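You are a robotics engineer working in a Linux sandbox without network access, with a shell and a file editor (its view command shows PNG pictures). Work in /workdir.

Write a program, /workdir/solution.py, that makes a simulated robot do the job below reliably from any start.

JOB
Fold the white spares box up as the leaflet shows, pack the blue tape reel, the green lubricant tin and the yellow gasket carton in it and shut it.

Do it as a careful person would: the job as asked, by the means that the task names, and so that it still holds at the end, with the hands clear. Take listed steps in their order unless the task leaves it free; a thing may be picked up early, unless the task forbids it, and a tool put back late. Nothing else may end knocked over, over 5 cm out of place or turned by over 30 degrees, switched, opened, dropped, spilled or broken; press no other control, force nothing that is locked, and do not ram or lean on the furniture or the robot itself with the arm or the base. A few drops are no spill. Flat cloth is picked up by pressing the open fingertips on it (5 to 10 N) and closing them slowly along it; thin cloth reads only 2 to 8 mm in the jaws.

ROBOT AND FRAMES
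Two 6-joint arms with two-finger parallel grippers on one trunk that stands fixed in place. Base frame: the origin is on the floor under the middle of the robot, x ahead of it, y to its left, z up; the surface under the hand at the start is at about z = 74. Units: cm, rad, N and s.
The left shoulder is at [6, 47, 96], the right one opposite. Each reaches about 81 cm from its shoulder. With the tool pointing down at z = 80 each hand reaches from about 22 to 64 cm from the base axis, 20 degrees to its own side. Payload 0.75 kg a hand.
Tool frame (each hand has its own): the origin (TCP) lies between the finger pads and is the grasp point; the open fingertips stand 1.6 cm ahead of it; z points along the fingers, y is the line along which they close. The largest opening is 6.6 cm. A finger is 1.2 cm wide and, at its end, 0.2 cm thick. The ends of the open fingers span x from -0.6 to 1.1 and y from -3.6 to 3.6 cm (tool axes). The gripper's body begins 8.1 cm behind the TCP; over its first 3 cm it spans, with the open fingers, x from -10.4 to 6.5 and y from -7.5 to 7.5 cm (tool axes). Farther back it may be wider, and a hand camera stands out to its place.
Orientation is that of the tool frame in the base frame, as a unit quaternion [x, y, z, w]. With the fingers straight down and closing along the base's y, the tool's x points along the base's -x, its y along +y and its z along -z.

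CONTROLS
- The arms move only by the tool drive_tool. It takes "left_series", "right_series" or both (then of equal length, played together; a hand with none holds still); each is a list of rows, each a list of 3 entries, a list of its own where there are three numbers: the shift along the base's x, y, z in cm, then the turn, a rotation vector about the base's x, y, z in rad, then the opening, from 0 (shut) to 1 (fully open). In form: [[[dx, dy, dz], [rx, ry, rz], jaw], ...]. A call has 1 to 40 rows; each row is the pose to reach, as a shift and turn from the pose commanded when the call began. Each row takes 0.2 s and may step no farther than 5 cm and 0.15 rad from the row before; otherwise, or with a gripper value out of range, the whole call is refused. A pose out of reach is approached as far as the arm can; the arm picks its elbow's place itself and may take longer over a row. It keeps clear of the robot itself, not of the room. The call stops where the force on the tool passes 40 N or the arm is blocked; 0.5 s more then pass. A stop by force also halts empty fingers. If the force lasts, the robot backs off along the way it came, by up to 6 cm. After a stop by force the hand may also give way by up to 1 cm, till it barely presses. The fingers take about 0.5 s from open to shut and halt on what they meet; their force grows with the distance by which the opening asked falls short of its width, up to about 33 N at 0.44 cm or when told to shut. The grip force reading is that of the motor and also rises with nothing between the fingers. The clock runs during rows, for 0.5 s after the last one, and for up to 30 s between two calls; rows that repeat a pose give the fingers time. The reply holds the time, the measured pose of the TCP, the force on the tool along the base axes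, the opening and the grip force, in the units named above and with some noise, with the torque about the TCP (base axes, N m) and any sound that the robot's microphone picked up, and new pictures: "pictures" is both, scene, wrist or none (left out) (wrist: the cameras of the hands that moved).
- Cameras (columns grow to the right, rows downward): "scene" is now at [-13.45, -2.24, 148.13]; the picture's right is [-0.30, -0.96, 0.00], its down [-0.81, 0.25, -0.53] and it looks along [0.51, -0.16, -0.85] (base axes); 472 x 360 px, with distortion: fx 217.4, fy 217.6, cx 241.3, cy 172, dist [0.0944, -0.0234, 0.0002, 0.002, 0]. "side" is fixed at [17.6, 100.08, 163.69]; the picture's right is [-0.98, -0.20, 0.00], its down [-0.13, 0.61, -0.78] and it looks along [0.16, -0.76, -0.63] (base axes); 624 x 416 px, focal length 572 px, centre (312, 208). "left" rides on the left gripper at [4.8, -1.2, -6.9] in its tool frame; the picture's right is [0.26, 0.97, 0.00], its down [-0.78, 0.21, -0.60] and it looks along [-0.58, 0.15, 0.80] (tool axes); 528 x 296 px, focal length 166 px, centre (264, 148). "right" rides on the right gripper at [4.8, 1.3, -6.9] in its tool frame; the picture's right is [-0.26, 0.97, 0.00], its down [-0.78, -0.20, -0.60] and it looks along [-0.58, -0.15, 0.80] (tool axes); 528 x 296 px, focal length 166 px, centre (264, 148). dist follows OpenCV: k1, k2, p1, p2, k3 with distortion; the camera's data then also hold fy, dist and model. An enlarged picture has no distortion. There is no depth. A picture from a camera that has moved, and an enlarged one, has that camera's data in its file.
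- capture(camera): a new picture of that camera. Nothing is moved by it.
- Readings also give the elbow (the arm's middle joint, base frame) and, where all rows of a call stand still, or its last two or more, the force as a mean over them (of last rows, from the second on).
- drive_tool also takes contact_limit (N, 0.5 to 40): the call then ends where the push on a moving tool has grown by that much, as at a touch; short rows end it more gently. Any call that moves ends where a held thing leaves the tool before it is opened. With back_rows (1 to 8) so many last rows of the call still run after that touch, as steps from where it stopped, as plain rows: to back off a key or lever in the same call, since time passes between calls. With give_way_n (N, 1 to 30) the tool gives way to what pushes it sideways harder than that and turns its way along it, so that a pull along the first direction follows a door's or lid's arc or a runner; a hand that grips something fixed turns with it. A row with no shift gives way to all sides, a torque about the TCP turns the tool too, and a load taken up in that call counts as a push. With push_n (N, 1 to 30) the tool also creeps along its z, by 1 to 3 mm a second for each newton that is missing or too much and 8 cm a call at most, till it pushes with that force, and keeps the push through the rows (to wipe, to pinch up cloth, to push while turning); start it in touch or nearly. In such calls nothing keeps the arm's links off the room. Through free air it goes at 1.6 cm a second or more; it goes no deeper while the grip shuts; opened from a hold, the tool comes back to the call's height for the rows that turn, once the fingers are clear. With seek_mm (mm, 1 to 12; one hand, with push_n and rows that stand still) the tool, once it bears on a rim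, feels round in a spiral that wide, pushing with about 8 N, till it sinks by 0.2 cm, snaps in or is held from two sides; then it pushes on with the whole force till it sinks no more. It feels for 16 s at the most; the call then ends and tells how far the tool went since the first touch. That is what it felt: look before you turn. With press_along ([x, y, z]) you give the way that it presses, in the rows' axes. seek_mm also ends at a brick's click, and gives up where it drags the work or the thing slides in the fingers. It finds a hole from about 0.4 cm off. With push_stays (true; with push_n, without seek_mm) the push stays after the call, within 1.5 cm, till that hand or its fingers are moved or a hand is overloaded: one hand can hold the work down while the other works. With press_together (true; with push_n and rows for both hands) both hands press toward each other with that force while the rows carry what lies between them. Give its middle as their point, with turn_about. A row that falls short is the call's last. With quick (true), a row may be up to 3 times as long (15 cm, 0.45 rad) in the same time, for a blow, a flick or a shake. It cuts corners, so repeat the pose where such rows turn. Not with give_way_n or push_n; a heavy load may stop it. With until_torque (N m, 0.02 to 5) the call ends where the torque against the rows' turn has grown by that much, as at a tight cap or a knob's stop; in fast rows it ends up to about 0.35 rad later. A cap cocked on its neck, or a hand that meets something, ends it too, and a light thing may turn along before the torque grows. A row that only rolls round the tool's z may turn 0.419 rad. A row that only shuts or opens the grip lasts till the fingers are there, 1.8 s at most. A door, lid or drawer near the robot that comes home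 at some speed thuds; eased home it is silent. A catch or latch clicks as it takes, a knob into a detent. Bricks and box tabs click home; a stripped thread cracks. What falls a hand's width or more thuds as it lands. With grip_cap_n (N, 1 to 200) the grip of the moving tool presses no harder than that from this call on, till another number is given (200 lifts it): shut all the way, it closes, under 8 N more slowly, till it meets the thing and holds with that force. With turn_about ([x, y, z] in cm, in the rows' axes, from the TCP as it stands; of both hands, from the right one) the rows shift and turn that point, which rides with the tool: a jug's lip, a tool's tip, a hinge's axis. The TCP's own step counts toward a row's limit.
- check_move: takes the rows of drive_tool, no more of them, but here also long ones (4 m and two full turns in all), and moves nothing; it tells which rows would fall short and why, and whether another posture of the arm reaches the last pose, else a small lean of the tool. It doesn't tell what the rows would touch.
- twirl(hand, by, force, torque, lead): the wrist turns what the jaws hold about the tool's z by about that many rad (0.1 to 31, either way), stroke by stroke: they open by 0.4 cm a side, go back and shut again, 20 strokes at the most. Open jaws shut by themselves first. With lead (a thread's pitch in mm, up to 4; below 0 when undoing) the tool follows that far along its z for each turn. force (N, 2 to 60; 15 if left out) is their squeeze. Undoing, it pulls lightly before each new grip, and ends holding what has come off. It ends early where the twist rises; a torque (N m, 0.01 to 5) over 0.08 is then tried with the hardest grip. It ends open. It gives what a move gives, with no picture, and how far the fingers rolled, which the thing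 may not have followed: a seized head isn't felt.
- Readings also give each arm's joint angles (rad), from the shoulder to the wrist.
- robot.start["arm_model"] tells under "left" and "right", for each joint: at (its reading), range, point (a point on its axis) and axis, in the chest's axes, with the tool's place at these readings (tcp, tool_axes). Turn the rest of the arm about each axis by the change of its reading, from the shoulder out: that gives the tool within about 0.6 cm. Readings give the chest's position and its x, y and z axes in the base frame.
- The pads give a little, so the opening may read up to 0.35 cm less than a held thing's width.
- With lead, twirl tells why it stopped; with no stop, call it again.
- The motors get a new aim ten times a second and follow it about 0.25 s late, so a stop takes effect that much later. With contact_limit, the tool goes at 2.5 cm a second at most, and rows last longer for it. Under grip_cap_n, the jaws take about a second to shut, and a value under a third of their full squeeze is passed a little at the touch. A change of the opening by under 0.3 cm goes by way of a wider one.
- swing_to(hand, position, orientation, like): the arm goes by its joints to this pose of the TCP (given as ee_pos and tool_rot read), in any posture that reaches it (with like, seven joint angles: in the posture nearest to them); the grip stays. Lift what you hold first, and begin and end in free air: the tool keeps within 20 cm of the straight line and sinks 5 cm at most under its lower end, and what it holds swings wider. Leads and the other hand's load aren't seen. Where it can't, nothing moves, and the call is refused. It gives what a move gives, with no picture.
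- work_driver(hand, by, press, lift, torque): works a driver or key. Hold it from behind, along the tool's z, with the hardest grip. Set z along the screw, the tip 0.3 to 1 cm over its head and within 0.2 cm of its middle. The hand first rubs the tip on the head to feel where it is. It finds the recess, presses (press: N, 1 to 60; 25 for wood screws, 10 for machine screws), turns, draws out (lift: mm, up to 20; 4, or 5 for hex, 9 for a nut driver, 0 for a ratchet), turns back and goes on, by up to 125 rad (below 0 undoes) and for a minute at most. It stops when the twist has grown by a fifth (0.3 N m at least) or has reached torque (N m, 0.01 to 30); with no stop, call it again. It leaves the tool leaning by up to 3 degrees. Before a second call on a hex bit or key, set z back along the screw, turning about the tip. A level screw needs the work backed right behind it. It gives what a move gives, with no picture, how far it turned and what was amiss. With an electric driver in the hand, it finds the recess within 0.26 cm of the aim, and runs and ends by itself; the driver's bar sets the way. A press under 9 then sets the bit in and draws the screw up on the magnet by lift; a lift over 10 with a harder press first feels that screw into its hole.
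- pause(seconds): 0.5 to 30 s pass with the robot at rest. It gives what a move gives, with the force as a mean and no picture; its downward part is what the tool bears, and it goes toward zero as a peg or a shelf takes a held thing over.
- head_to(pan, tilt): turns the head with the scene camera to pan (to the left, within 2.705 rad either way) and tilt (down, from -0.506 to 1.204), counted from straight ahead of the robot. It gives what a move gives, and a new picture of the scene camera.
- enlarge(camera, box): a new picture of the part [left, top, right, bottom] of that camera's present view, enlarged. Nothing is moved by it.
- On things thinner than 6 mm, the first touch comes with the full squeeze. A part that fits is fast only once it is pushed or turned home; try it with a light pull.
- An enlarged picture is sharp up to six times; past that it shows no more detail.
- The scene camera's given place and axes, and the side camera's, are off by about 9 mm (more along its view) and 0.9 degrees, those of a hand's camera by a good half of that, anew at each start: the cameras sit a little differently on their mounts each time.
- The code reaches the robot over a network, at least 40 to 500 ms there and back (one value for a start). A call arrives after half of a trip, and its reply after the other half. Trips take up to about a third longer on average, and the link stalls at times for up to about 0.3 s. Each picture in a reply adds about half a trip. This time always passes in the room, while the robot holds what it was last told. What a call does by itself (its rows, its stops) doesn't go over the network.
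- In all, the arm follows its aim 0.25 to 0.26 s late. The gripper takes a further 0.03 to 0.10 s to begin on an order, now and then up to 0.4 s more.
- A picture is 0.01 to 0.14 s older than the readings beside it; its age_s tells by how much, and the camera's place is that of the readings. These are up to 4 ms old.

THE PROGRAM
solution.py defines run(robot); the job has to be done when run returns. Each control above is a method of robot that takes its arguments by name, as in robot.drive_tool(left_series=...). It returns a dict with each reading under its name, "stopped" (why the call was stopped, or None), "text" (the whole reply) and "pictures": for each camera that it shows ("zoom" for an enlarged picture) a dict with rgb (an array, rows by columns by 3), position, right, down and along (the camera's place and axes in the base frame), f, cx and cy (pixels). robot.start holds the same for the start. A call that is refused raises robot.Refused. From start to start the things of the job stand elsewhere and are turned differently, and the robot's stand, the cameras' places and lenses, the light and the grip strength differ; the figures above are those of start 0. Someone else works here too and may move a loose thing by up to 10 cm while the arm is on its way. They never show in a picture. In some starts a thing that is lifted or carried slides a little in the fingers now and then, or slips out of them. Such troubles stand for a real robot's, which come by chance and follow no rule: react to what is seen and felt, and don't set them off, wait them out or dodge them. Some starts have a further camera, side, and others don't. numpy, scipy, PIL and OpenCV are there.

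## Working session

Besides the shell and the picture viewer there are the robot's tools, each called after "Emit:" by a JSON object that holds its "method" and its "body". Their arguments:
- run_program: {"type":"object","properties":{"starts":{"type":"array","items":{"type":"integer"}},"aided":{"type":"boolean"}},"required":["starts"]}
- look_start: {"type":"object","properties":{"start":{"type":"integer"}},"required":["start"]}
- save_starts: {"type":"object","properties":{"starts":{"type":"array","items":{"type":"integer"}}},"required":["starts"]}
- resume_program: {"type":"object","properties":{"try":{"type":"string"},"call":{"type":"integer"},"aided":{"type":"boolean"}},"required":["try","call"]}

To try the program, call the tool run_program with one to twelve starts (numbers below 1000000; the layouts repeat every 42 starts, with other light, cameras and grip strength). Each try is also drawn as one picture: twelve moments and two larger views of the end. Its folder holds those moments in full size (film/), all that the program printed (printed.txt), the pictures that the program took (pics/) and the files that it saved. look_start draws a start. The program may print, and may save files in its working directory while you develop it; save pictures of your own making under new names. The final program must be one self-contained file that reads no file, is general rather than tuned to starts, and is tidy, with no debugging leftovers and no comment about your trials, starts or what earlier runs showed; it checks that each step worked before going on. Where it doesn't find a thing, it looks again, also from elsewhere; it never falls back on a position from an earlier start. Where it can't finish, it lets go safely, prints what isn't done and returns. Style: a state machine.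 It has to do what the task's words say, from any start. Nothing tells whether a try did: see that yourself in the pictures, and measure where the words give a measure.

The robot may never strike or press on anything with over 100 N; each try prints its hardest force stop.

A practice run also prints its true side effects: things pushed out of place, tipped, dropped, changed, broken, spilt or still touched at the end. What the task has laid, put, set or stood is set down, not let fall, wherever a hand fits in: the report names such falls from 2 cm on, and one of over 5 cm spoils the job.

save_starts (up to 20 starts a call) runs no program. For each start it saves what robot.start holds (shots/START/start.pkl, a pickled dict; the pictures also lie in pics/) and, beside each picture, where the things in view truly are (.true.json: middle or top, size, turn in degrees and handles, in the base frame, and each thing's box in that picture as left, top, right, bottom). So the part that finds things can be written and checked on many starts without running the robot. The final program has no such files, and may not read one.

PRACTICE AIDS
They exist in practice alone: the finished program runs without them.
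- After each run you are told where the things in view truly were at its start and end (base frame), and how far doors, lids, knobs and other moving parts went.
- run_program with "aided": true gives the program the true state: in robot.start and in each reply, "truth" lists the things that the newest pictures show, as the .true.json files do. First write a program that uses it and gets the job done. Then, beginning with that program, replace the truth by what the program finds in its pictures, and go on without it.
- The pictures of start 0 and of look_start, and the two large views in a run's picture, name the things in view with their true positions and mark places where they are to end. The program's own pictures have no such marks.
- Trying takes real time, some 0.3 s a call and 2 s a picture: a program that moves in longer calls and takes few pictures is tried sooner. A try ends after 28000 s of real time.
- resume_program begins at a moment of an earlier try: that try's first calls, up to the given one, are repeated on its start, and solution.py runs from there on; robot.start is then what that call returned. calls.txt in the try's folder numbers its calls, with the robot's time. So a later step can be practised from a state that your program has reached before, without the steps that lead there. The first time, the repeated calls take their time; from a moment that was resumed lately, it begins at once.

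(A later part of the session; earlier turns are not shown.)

```bash
cd /workdir; cat src/steps.py
```

```text
# ---------------------------------------------------------------- the folds
PIN_FORCE, PINCH_FORCE, HOLD_FORCE = 24.0, 15.0, 20.0
FEED = 0.22                      # the share of a crease's force that is pushed with before it is felt
CREASE_STIFFNESS = 0.035        # N cm for each degree of spring and each cm of crease


def spring(angle, rest=0.0):
    """By how many degrees a crease springs back from this angle."""
    return float(np.clip(angle - rest, 0, 7.6 + 0.39 * angle))


class Flap:
    """A panel to fold: the middle of its crease, the way out from there, its length and width, and its parent's normal."""

    def __init__(self, name, crease, out, length, width, up=UP):
        self.name, self.out, self.length, self.width, self.up = name, out, length, width, up
        self.crease, self.along = np.array([*crease, CARD / 2][:3]), np.cross(up, out)

    def normal(self, angle):
        """The way in which its outer face is pushed to fold it."""
        return self.up * np.cos(np.radians(angle)) - self.out * np.sin(np.radians(angle))

    def face(self, angle, radius, offset=0.0, off=0.0):
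        """A point of its outer face, or `off` that face."""
        return self.crease + offset * self.along + radius * self.normal(angle - 90) - (CARD / 2 + off) * self.normal(angle)

    def angle_at(self, point, off=0.0):
        """The angle at which the point lies so far off its outer face."""
        x, y = (point - self.crease) @ self.out, (point - self.crease) @ self.up
        return (np.degrees(np.arctan2(y, x) + np.arcsin(min((CARD / 2 + off) / np.hypot(x, y), 1))) + 90) % 360 - 90

    def push(self, angle, rest, radius):
        return self.normal(angle) * spring(angle, rest) * CREASE_STIFFNESS * self.width / radius


SIDES = [Flap('sideL', (-9.15, 0), -U, 4.37, 11.1), Flap('sideR', (9.15, 0), U, 4.37, 11.1)]
WINGS = [Flap('wingL', (-8.7, 16.7), -U, 3.55, 9.5), Flap('wingR', (8.7, 16.7), U, 3.55, 9.5)]
FRONT = Flap('inner', (0, -10.86), -V, 4.06, 17.6)
TUCK = Flap('flap', (0, 21.0), V, 3.45, 16.4)
FRONT_RANGES = {'front': (-2, 92), 'top': (0, 100), 'inner': (0, 104)}


def on_front(wall, top, inner, radius):
    """A point of the inner panel's outer face, with the front's three creases at these angles."""
    return folded({'front': wall, 'top': top, 'inner': inner}, 'inner', 0, -10.88 - radius, 0)


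def pressing(slope, force):
    return force * FRONT.normal(slope)


class Folder(Bench):
    """The folds. Each one first plans and yields its cost, so that it can be priced, and is carried out when it is run on."""

    def approach(self, arm, pose, width, back, near=0.9):
        """Brings the hand from afar to a pose, by way of the one `back`."""
        self.travel(arm, arm.posture(*self.pose(*back)), width)
        self.go(arm, (pose[0] + near * unit(back[0] - pose[0]), pose[1]), step=2)
        self.rig.settle(arm)
        if np.linalg.norm(arm.tip - arm.forward(arm.goal)[0]) > 0.9:
            raise Failed(f'the {arm.hand} hand does not get to its place')
        self.go(arm, pose)

    def lift(self, flap, offsets=(0, 2, -2)):
        """Bends a flap that lies flat up a little: one finger pins the card, the other grips the flap's edge and rises."""
        opening = min(flap.length + 2.5, OPENING)
        tilt, top = -np.degrees(0.39 / opening), 30
        options = []
        for offset in offsets:
            pin = flap.crease + offset * flap.along - (opening - flap.length - 0.6) * flap.out + CARD / 2 * UP
            for arm, side, sway in product((self.left, self.right), (1, -1), (0, 7, -7)):
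                first, last = (finger_at(pin, straddle(flap.out, t, side, sway), -side, w) for t, w in ((tilt, opening), (top, opening - 1)))
                options.append((0.1 * abs(offset) + 0.5 * abs(sway), arm, [raised(first, 6), first, last], (pin, side, sway)))
        cost, arm, poses, (pin, side, sway), _ = self.only(self.rank(options, self.box.outline()), 'lift the ' + flap.name)
        yield cost
        print('   lift', flap.name, arm.hand, round(cost, 1), pin, side, sway)  #dev
        self.unsure[flap.name] = (-2, 36)

        def pivot(moves, asked, **options):
            return self.trace(arm, [finger_at(pin, straddle(flap.out, t, side, sway), -side, w) for t, w in moves], asked, **options)

        self.park(self.other(arm))
        self.approach(arm, poses[1], opening, poses[0])
        self.bear(arm, -PIN_FORCE * UP)
        self.log(arm)  #dev
        for _ in range(4):
            drop = (self.tip(arm, -side) - self.tip(arm, side))[2]
            if 0.28 < drop < 0.39:
                break
            tilt += np.clip((drop - 0.33) * 14, -2.5, 2.5)
            pivot([(tilt, opening)], opening)
        self.log(arm)  #dev
        self.rig.grip(arm, 0, hold=0, grip_cap_n=PINCH_FORCE)
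        self.log(arm)  #dev
        pin[:2], arm.pushing = self.tip(arm, -side)[:2], -side
        pivot([(t, arm.width) for t in np.linspace(tilt, 0, 10)], 0)
        self.log(arm)  #dev
        for tilt, less in ((8, 0), (19, 0), (top, 4)):
            arm.push = self.box.R @ ((less - PIN_FORCE) * UP)
            pivot([(tilt, arm.width - 0.05)], 0, step=0.6)
            self.log(arm); self.peek(flap.crease, 8)  #dev
            if arm.width < flap.length - 0.6:
                break
        self.rig.anchor(arm)
        pin[:2] = self.tip(arm, -side)[:2]
        pivot([(tilt, w) for w in np.linspace(arm.width, OPENING, 4)[1:]], np.linspace(arm.width, OPENING, 4)[1:], pushes=-4 * UP)
        self.leave(arm)

    def only(self, ranked, what):
        if not ranked:
            raise Failed(f'no hand can reach to {what}')
        return ranked[0]

    def pair(self, options, width, holds_of, card, what, together=None):
        """The best way to work with one hand while the other one holds the card down on one of the places."""
        holds, solved, best = {}, {}, (TOO_DEAR,)
        for cost, arm, poses, choice, path in self.rank(options, card, 6):
            other, order = self.other(arm), poses[:together]
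            if other not in holds:
                holds[other] = holds_of(other, card)
            for number, (hold_cost, hold, opening, finger) in enumerate(holds[other]):
                if cost + hold_cost > best[0]:
                    break
                least = 2.0 - 0.5 * np.log(best[0] - cost - hold_cost)
                tight = next((i for i, pose in enumerate(order) if hand_gap(pose, width, hold[1], opening) < least), None)
                if tight is not None:
                    order.insert(0, order.pop(tight))
                    continue
                if (other, number) not in solved:
                    solved[other, number] = self.arm_cost(other, hold)
                more, postures = solved[other, number]
                if cost + hold_cost + more < best[0]:
                    gap = min(self.arm_gap(arm, q, width, postures[1], opening) for q in path[:together])
                    total = cost + hold_cost + more + np.exp((2.0 - gap) / 0.5)
                    if total < best[0]:
                        best = (total, arm, poses, choice, (hold, opening, finger), cost, hold_cost + more, gap)
        if len(best) == 1:
            raise Failed(f'the two hands cannot reach to {what}')
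        yield best[0]
        print('   pair', what, best[1].hand, np.round([best[0], *best[5:]], 1), np.round(best[3], 2), 'hold', best[4][0][1][0], best[4][0][1][1][:, 2], best[4][1])  #dev
        return best[1:5]

    def holds_on(self, places):
        return lambda arm, card: self.holds(arm, places, card)

    def holds(self, arm, places, card):
        """The ways to set both fingertips down side by side around one of the places: (cost, poses, opening)."""
        options, standing = [], card[card[:, 2] > self.box.origin[2] + 0.9]
        for cost, place in places:
            reach = self.box.R.T @ unit((self.box.world(place) - arm.points[0]) * [1, 1, 0])
            for slant, swing, side in product((10, 22, 32, 42), np.linspace(-1.2, 1.2, 7), (1, -1)):
                toward = turn(UP * swing) @ reach
                pose = (place + 0.15 * UP, axes(lean(slant, toward), side * toward))
                for width in (5.0, 3.0, 1.0):
                    if block_gap(standing, self.pose(*pose), finger_blocks(width)) > 0.6:
                        options.append((cost + (slant / 45) ** 2 + 0.4 * (5 - width) + self.hand_cost([pose], card),
                                        [back_off(raised(pose, 3), 4), pose], width, 0))
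                        break
        return sorted(options, key=lambda o: o[0])

    def hold(self, arm, poses, width, finger, against):
        """Presses the card onto the table, and a little against the way in which it will be pushed."""
        self.approach(arm, poses[1], width, poses[0])
        self.bear(arm, -HOLD_FORCE * UP - against, finger)

    def sweep(self, arm, flap, end, R, radius, offset=0.0, finger=0, width=OPENING, stride=16):
        """Pushes a panel round its crease, each stride from where the fingertip has got to; returns the angle reached."""
        def off(angle):
            return 0.0 if finger else 0.55 * abs(flap.normal(angle) @ R[:, 0]) + 0.2 * abs(flap.normal(angle) @ R[:, 1])

        rest, arm.pushing, share = self.box.angles[flap.name], finger, FEED
        angle = flap.angle_at(self.tip(arm, finger))
        for _ in range(40):
            tip = self.tip(arm, finger)
            out = np.linalg.norm(np.cross(tip - flap.crease, flap.along))
            print(f'[{flap.angle_at(tip, off(angle)):.0f} r{out:.1f} {share:.1f}]', end='')  #dev
            if out > flap.length + 0.3:
                break
            gain, angle = flap.angle_at(tip, off(angle)) - angle, flap.angle_at(tip, off(angle))
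            if angle > end - 3:
                self.rig.take(self.robot.pause(seconds=5))
                self.log(arm); self.peek(flap.crease)  #dev
                break
            share = np.clip(share + 0.006 * (0.8 * (aim - angle + gain) - gain), 0.1, 1.6) if _ else share
            aim = angle + np.clip(0.6 * (end - angle), 5, stride)
            self.rig.anchor(arm)
            if self.trace(arm, [finger_at(flap.face(aim, radius, offset, off(aim)), R, finger, width)], width, share * flap.push(aim, rest, radius)):
                break
        self.rig.anchor(arm)
        back = [finger_at(flap.face(a, radius, offset, off(a)), R, finger, width) for a in np.linspace(angle, 0.5 * angle, 5)[1:]]
        if out < flap.length + 0.3:
            self.trace(arm, back, pushes=np.outer([0.5, 0.2, 0, 0], share * flap.push(angle, rest, radius)), step=1.5)
        return angle

    def fold(self, flap, angle, places, width=OPENING, offsets=(0, 2, -2)):
        """Scoops a lifted flap up with one finger and pushes it over to this angle."""
        start, slant, radius = max(self.box.angles[flap.name], 8), 45, flap.length - 1.1

        def stroke(offset, side, swing):
            R = straddle(flap.out, -slant, side, 0, swing)
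            points = [flap.face(a, flap.length, offset) + 1.1 * R[:, 2] for a in np.linspace(min(start, 90 - slant), 90 - slant, 4)]
            points[0][2] = max(points[0][2], 0.3)
            entry = np.r_[(flap.face(min(start, 90 - slant), flap.length, offset) + flap.out)[:2], points[0][2]]
            return ([finger_at(p, R, side) for p in [entry + 5 * UP, entry] + points]
                    + [finger_at(flap.face(a, radius, offset), R, side, width) for a in (90, angle)])

        options = [(0.1 * abs(offset) + (swing / 20) ** 2, arm, [stroke(offset, side, swing)[i] for i in (0, 1, 5, 6, 7)], (offset, side, swing))
                   for offset, arm, side, swing in product(offsets, (self.left, self.right), (1, -1), (0, 15, -15, 30, -30))]
        card = np.vstack([self.box.outline(**{flap.name: a}) for a in (start, 90, angle)])
        arm, _, (offset, side, swing), hold = yield from self.pair(options, width, self.holds_on(places), card, 'fold the ' + flap.name)
        other, poses = self.other(arm), stroke(offset, side, swing)
        self.unsure[flap.name] = (-2, 0.7 * angle)
        self.park(arm)
        self.hold(other, *hold, -3 * flap.out)
        self.approach(arm, poses[1], OPENING, poses[0])
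        arm.pushing = side
        self.trace(arm, poses[2:6], pushes=FEED * np.array([flap.push(a, start, radius) for a in np.linspace(start, 90 - slant, 4)]))
        self.sweep(arm, flap, angle, poses[0][1], radius, offset, side, width)
        self.leave(arm)
        self.leave(other)

    def fold_side(self, flap):
        places = [(0.05 * (6 + u), flap.out * u + v * V + CARD * UP) for u in (-5, -2.5, 0) for v in (-3, 0, 3)]
        return self.fold(flap, 156, places)

    def fold_on_lid(self, flap):
        """Folds a wing or the tuck flap flat onto the lid, which lies on the table."""
        inward, along = ((5, 7, 9), (-3, 0, 3)) if flap is TUCK else ((5, 8, 11), (-2, 1))
        places = [(0.1 * abs(d - 6), flap.crease - d * flap.out + a * flap.along + CARD / 2 * UP) for d in inward for a in along]
        return self.fold(flap, 85 if flap is TUCK else 160, places, offsets=(0, 2, -2) if flap is TUCK else (0,))

    def fold_ear(self, name, angle=166):
        """Grips an ear of a standing side from above and twists it round its crease."""
        su, sv = (1 if name[-1] == 'R' else -1), (1 if name[-2] == 'B' else -1)
        side, start = PANELS[name][0], self.box.angles[name]

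        def grasp(wall, ear, finger, tilt):
            F, t = panel_frames({side: wall, name: ear})[name]
            z = F @ [-su * np.cos(tilt), np.sin(tilt), 0]
            return F @ [su * 11.5, sv * (9.45 - 0.25 * sv), CARD / 2] + t, np.c_[np.cross(finger * F[:, 2], z), finger * F[:, 2], z]

        def stroke(wall, finger, tilt, count):
            first = grasp(self.box.angles[side], start, finger, tilt)
            return [back_off(first, 5), first] + [grasp(wall, a, finger, tilt) for a in np.linspace(start, angle, count + 1)[1:]]

        options = [(4 * tilt ** 2 + abs(wall - 88) / 8, arm, stroke(wall, finger, tilt, 4), (wall, finger, tilt))
                   for arm, wall, finger, tilt in product((self.left, self.right), (76, 82, 88), (1, -1), (0, 0.25, -0.25))]
        places = [(0.03 * (6 + su * u), np.array([u, v, CARD])) for u in (-su * 5, -su * 2.5, 0) for v in (-3, 0, 3)]
        arm, _, choice, hold = yield from self.pair(options, 2.5, self.holds_on(places), self.box.outline(), 'fold the ' + name)
        other, poses = self.other(arm), stroke(*choice, 12)
        self.unsure.update({name: (-2, 116), side: (70, 104)})
        self.park(arm)
        self.hold(other, *hold, 0 * U)
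        self.approach(arm, poses[1], 2.5, poses[0], near=3)
        self.rig.grip(arm, 0, grip_cap_n=200)
        for part in (poses[2:6], poses[6:10], poses[10:]):
            self.rig.anchor(arm)
            self.trace(arm, part)
        self.rig.take(self.robot.pause(seconds=4))
        self.peek()  #dev
        self.rig.anchor(arm)
        self.trace(arm, poses[-2:7:-1] + [grasp(self.box.angles[side], angle / 2, *choice[1:])], step=1.5)
< truncated lines 265-290 >
...at}')
            print(np.array(stop[1][1:]).round(1), self.tip(arm, -side)[1:].round(1), self.tip(arm, side)[1:].round(1), (self.box.R.T @ arm.force).round(), end=''); self.peek((0, -6, 3), 12)  #dev
        return arm, lambda stop: pose(stop, *choice)

    def crease_front(self):
        """Scoops the front wall up against a finger of the holding hand and bends its inner panel over."""
        def holds(arm, card):
            options = []
            for u, tilt, side, sway in product((0, 1.2, -1.2), (30, 36, 42), (1, -1), (0, 10, -10, 20, -20)):
                pose = finger_at(np.array([u, -5.25, CARD + 0.1]), straddle(-V, tilt, side, sway), -side, 2.8)
                options.append((0.1 * abs(tilt - 36) + (sway / 15) ** 2 + self.hand_cost([pose], card), [back_off(raised(pose, 3), 4), pose], 2.8, -side))
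            return sorted(options, key=lambda o: o[0])

        edge = folded(self.box.angles, 'inner', 0, -14.92, 0)
        low = edge * [1, 1, 0] + max(0.45, edge[2] - 1.2) * UP
        stops = [(1, place, 45, OPENING, 0 * V) for place in (low - V + 6 * UP, low - V, low + 0.9 * V)]
        stops += [(1, on_front(wall, top, 20, radius), 45, width, pressing(wall + top + 20, force))
                  for wall, top, radius, width, force in ((5, 5, 2.7, OPENING, 1), (20, 10, 1.8, OPENING, 2), (42, 12, 1.0, 4.8, 3), (45, 30, 1.1, 4.8, 6),
                                                          (45, 50, 1.3, 4.8, 6), (45, 68, 1.6, 4.8, 5))]
        stops += [(1, on_front(30, 25, 15, 2.7), 45, OPENING, 0 * V)]
        arm, _ = yield from self.stroke(-V, stops, holds, (4, -4, 5.5, -5.5), 'crease the front wall', FRONT_RANGES, (5, 8))
        self.leave(arm)
        self.leave(self.other(arm))

    def roll(self):
        """Pushes the front wall up, rolls its inner panel over the ears and pinches the two together."""
        def on_wall(angle, radius):
            return folded({'front': angle}, 'front', 0, -5.91 - radius, 0)

        wall = self.box.angles['front']
        low = on_wall(wall, 3.4) * [1, 1, 0] + max(0.4, on_wall(wall, 3.4)[2] - 0.5) * UP
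        entry = low - 3 * V
        stops = [(1, place, 45, OPENING, 0 * V) for place in (entry + 6 * UP - 3 * V, entry, low)]
        stops += [(1, on_wall(angle, 3.3), 45, OPENING, pressing(angle, 2)) for angle in (max(wall, 35), 60, 84)]
        stops += [(1, on_wall(45, 3.0), 45, OPENING, 0 * V), (1, np.array([0, -17.5, 3.0]), 45, OPENING, 0 * V)]
        top, inner = self.box.angles['top'], self.box.angles['inner']
        first = on_front(46, top, inner, 2.6)
        stops += [(-1, first - 2 * V, 50, 4.2, 0 * V), (-1, first, 50, 4.2, V)]
        stops += [(-1, on_front(*angles, 2.6), 50, 4.2, pressing(sum(angles), 3)) for angles in ((58, 38, 20), (70, 48, 28))]
        for angles, radius, height, down in (((80, 60, 35), 2.6, 2.6, 3), ((84, 85, 35), 2.8, 2.2, 4), ((87, 95, 48), 3.2, 1.8, 5)):
            place = on_front(*angles, radius)
            span = place - on_wall(angles[0], height)
            stops.append((-1, place, max(10, np.degrees(np.arctan2(span[2], span[1]))), np.linalg.norm(span), np.array([0, 0.5, -down])))
        stops += [(-1, np.array([0, v, w]), slant, width, -down * UP) for v, w, slant, width, down in
                  ((-3.4, 1.45, 0, 2.65, 3), (-3.5, 1.2, -18, 3.5, 3), (-5.1, 1.6, -18, 1.9, 6))]
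        places = [(0.6 * v + 0.3 * abs(u + 3), np.array([u, v, CARD])) for u in (-3, -1.5, 0) for v in (1, 2.2, 3.4)]
        arm, pose = yield from self.stroke(-V, stops, self.holds_on(places), (-3,), 'roll the front wall', FRONT_RANGES, (5, 14, 12), (0, -6, 6), 15)
        self.rig.anchor(arm)
        self.rig.follow(arm, [arm.goal], push=np.zeros(3))
        self.leave(self.other(arm), 10)
        for stop in stops[15:17]:
            self.rig.anchor(arm)
            self.trace(arm, [pose(stop)], stop[3], stop[4], hold=1)
            self.log(arm); self.peek((0, -6, 3), 12)  #dev
        self.bear(arm, -6 * UP)
        self.rig.grip(arm, 0, hold=12, grip_cap_n=200)
        self.log(arm); self.peek((0, -6, 3), 12)  #dev
        self.rig.anchor(arm)
        self.bear(arm, -15 * UP, hold=2)
        clicks = self.rig.clicks
        for force in (14, 9, 6):
            self.rig.grip(arm, 0, hold=3, grip_cap_n=force)
            self.log(arm); self.peek((0, -6, 3), 12)  #dev
            if self.rig.clicks > clicks:
                break
        self.rig.anchor(arm)
        self.rig.follow(arm, [arm.goal], push=np.zeros(3), width=OPENING, hold=2)
        self.leave(arm)

    def shut(self):
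        """One hand pushes the lid over and backs the box; the other holds the front wall, then tucks the flap in behind it."""
        def holds(arm, card):
            options = []
            for slant, swing, side in product((36, 44), (0, 0.25, -0.25), (1, -1)):
                toward = turn(UP * swing) @ V
                pose = (np.array([0, -5.2, 4.9]), axes(lean(slant, toward), side * toward))
                options.append((10 * swing ** 2 + self.hand_cost([pose], card), [back_off(raised(pose, 3), 4), pose], 0, 0))
            return sorted(options, key=lambda o: o[0])

        def pushing(back, lid, radius, force, width=0.0, off=0.0):
            normal = turn(U * np.radians(back + lid)) @ UP
            return -1, folded({'back': back, 'lid': lid}, 'lid', 0, 10.22 + radius, -off), 42, width, force * normal - 0.4 * force * UP * (back == 90)

        def backing(lid, gap=0.0):
            rise = np.radians(90 - lid)
            return -1, np.array([0, 1.25 + gap, 4.45 + (4.66 - gap) * np.tan(rise) + CARD / 2 / np.cos(rise)]), 42, OPENING, -1.0 * V - 2.0 * UP

        def tucking(lid, angle, radius, off=0.0):
            F = turn(U * np.radians(90 + lid))
            flap = Flap('flap', folded({'back': 90, 'lid': lid}, 'lid', 0, 21.0), F @ V, TUCK.length, TUCK.width, F @ UP)
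            off += 0.5 * abs(flap.normal(angle) @ R[:, 0])
            return (flap.face(angle, radius, 0, off), R), FEED * flap.push(angle, rest, radius)

        back, lid, rest = (self.box.angles[name] for name in ('back', 'lid', 'flap'))
        first = pushing(back, lid, 8.8, 0, 0, 1.8)
        stops = [(-1, first[1] + 5 * unit(V + UP), *first[2:]), first, pushing(max(back, 62), lid, 9, 0.5, 0, 0.3), pushing(78, lid, 9, 1)]
        stops += [pushing(90, max(angle, lid), *more) for angle, *more in ((3, 9, 1.5), (12, 8.5, 2), (22, 8, 2, 2), (35, 7.5, 2, 5))]
        stops += [backing(50, 0.5), backing(58), backing(68)]
        arm, pose = yield from self.stroke(V, stops, holds, (0,), 'shut the lid', {'back': (30, 92), 'lid': (-2, 94), 'flap': (50, 92)}, (4, 8), (0, 8, -8), last=9, back=90, lid=80)
        other = self.other(arm)
        R = self.box.R.T @ other.forward(other.goal)[1]
        self.rig.anchor(other)
        self.go(other, (self.tip(other) + 0.6 * UP - 0.3 * V, None), (np.array([0, -10.5, 8.0]), R), push=np.zeros(3))
        for stop in stops[9:]:
            self.rig.anchor(arm)
            self.trace(arm, [pose(stop)], stop[3], stop[4])
            self.log(arm); self.peek((0, 0, 3), 14)  #dev
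        self.go(other, tucking(68, rest, 2.9, 2.5)[0], tucking(68, rest, 2.9, 0.6)[0])
        self.rig.settle(other)
        was = self.tip(arm)[1]
        for lid, angle, radius in ((68, (2 * rest + 90) / 3, 2.8), (68, (rest + 180) / 3, 2.7), (68, 92, 2.6), (68, 102, 2.5), (68, 102, 2.5), (72, 102, 2.4), (76, 100, 2.1)):
            self.box.origin += self.box.R @ V * max(0, self.tip(arm)[1] - was)
            self.rig.anchor(other)
            self.rig.anchor(arm)
            place, push = tucking(lid, angle, radius)
            self.together((other, place, push), (arm, pose(backing(lid)), backing(lid)[4]))
            self.log(arm); self.log(other); self.peek((0, 0, 3), 14)  #dev
        self.rig.anchor(other)
        self.go(other, (self.tip(other) - 2 * V + 0.3 * UP, None), push=np.zeros(3))
        self.peek((0, 0, 3), 14)  #dev
        for lid in (82, 87, 91, 91):
            self.rig.anchor(arm)
            self.trace(arm, [pose(backing(lid, 0.2))], OPENING, -4 * UP)
            self.log(arm); self.peek((0, 0, 3), 14)  #dev
        self.leave(other)
        self.leave(arm)

    def wall_grasps(self):
        """The ways to grip a standing wall over its top edge: (cost, pose with the tray flat on the table)."""
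        for (name, su), v, finger, tilt in product((('sideL', -1), ('sideR', 1)), (2.5, 0, -2), (1, -1), (0, 0.3, -0.3, 0.55, -0.55)):
            if self.box.angles[name] > 55 and self.box.angles['front'] < 85:
                F, t = panel_frames({name: self.box.angles[name]})[name]
                z = F @ [-su * np.cos(tilt), np.sin(tilt), 0]
                yield (0.15 * abs(v - 2.5) + 2 * tilt ** 2,
                       (F @ [su * 11.2, v, CARD / 2] + t, np.c_[np.cross(finger * F[:, 2], z), finger * F[:, 2], z]))
        if self.box.angles['front'] > 85:
            for u, finger, sway in product((0, 4, -4), (1, -1), (0, 15, -15, 30, -30)):
                yield 0.1 * abs(u) + (sway / 25) ** 2, (np.array([u, -5.58, 2.0]), straddle(V, 0, finger, sway))

    def held_at(self, grasp, spot, ahead=0.0, height=0.0):
        """Where a grasp on the tray is with the box at this spot; the hand may tilt `ahead` of the tray."""
        F, t = panel_frames({'tilt': spot[3]})['base']
        there = self.box.at(*spot)
        return (self.box.local(there.world(F @ grasp[0] + t)) + height * UP,
                self.box.R.T @ there.R @ turn(-U * np.radians(spot[3] + ahead)) @ grasp[1])

    def take_wall(self, ways, what):
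        """Grips a wall so that the box can be led along one of the ways: (cost, [(spot, ahead), ...])."""
        options = [(cost + more, arm, [back_off(self.held_at(grasp, self.box.spot), 5), self.held_at(grasp, self.box.spot)]
                    + [self.held_at(grasp, *stop) for stop in way], (grasp, way))
                   for (cost, grasp), arm, (more, way) in product(self.wall_grasps(), (self.left, self.right), ways)]
        cost, arm, poses, (grasp, way), _ = self.only(self.rank(options, np.zeros((1, 3))), what)
        yield cost
        print('   ', what, arm.hand, round(cost, 1), grasp[0], grasp[1][:, 2], way[-1])  #dev
        self.park(self.other(arm))
        self.approach(arm, poses[1], 3.0, poses[0], near=3)
        self.rig.grip(arm, 0, grip_cap_n=200)
        self.log(arm)  #dev
        return arm, grasp, way

    def let_go(self, arm, grasp, tilt):
        """Takes the box's place from the hand that holds it, and leaves it."""
        self.rig.settle(arm, 0.2, 2)
        self.log(arm)  #dev
        F, t = panel_frames({'tilt': tilt})['base']
        across = arm.R @ grasp[1].T @ U
        self.box.R = turn(UP * np.arctan2(across[1], across[0]))
        self.box.origin[:2] = (arm.tip - self.box.R @ (F @ grasp[0] + t))[:2]
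        self.box.angles['tilt'] = tilt
        self.rig.grip(arm, 4.0)
        self.rig.move(arm, (arm.tip - 4.5 * arm.R[:, 2], None), step=2, push=np.zeros(3))

    def carry(self, spot):
        """Takes the box by a wall and slides it toward this spot, as far as one grip allows."""
        was = self.box.spot
        change = spot - was
        change[2] = (change[2] + 180) % 360 - 180

        def way(part, bend):
            return [(was + p * change * [1, 1, 1, 0] + [bend * np.sin(np.pi * p / part), 0, 0, min(1.0, 2 * p) * change[3]], 0, 0.5)
                    for p in np.linspace(0, part, 5)]

        ways = {(part, bend): 12 * (1 - part) - 0.2 * bend + min(10, self.card_cost(*(self.box.at(*s[0]) for s in way(part, bend)[1:-1])))
                for part, bend in product((1, 0.75, 0.5), (0, -3))}
        best = [min(((part, 0), (part, -3)), key=ways.get) for part in (1, 0.75, 0.5)]
        arm, grasp, stops = yield from self.take_wall([(ways[key], way(*key)) for key in best], 'carry the box')
        stopped = self.go(arm, *[self.held_at(grasp, *stop) for stop in stops], self.held_at(grasp, stops[-1][0]), step=1.5)
        if stopped:
            self.rig.anchor(arm)
        self.let_go(arm, grasp, stops[-1][0][3])

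    def raise_back(self):
        """Tips the tray over its back crease till the back wall is square to it; the box then rests on its lid."""
        def tipped(tilt, ahead=0.0):
            return np.r_[self.box.spot[:3], tilt], ahead

        slid = self.box.at(*self.box.world(3 * V)[:2], self.box.spot[2])
        way = [tipped(43, 17), tipped(70, 20), tipped(92, -2), tipped(50)]
        arm, grasp, _ = yield from self.take_wall([(self.card_cost(slid), way)], 'tip the box')
        self.unsure['back'] = (0, 64)
        self.go(arm, self.held_at(grasp, *tipped(0), 0.3), step=1.5)
        for tilt, ahead, down, on in ((18, 12, 0, 0), (38, 20, 1, 0), (58, 28, 3, 0), (72, 18, 9, 2), (86, 4, 10, 2)):
            self.rig.anchor(arm)
            self.go(arm, self.held_at(grasp, *tipped(tilt, ahead)), push=self.box.R @ (on * V - down * UP), step=1.5)
            self.log(arm); self.peek((0, 8, 4))  #dev
        for _ in range(5):
            if arm.width < 1.0:
                break
            self.rig.anchor(arm)
            self.go(arm, (self.tip(arm) + V, self.held_at(grasp, *tipped(90))[1]))
            self.log(arm); self.peek((0, 8, 4))  #dev
        self.rig.take(self.robot.pause(seconds=4))
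        self.rig.anchor(arm)
        self.go(arm, self.held_at(grasp, *tipped(75, 8)), push=np.zeros(3), step=1.5)
        self.go(arm, self.held_at(grasp, *tipped(50)), step=1.5)
        self.box.angles['back'] = 50
        self.let_go(arm, grasp, 50)

    def drag(self, spot):
        """Slides the blank, pressing on its base, so that its middle comes to this spot."""
        way = self.box.R.T @ np.r_[spot[:2] - self.box.origin[:2], 0]
        options = []
        for arm, u, slant, roll in product((self.left, self.right), (0, 4, -4), (0, 12, 24), np.radians(np.arange(0, 360, 45))):
            place = np.array([u, 3, CARD + 0.1])
            reach = self.box.R.T @ unit((self.box.world(place) - arm.points[0]) * [1, 1, 0])
            pose = (place, axes(lean(slant, reach), turn(UP * roll) @ reach))
            options.append((0.3 * abs(u) + (slant / 20) ** 2, arm, [raised(pose, 6), pose, (place + way, pose[1])], None))
        cost, arm, poses, _, _ = self.only(self.rank(options, self.box.outline()), 'slide the blank')
        yield cost
        self.park(self.other(arm))
        self.approach(arm, poses[1], 0, poses[0])
        self.rig.bear(arm, -12 * UP)
        self.log(arm)  #dev
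        way = self.box.R @ way
        start, goal = arm.tip, arm.tip + way
        for _ in range(20):
            left = (goal - arm.tip) * [1, 1, 0]
            if left @ unit(way) < 0.8:
                break
            self.rig.move(arm, (arm.tip + left * min(1, 4 / np.linalg.norm(left)), None), step=0.8, push=3 * unit(way) - 12 * UP)
        self.box.origin[:2] += (arm.tip - start)[:2]
        self.leave(arm)
```

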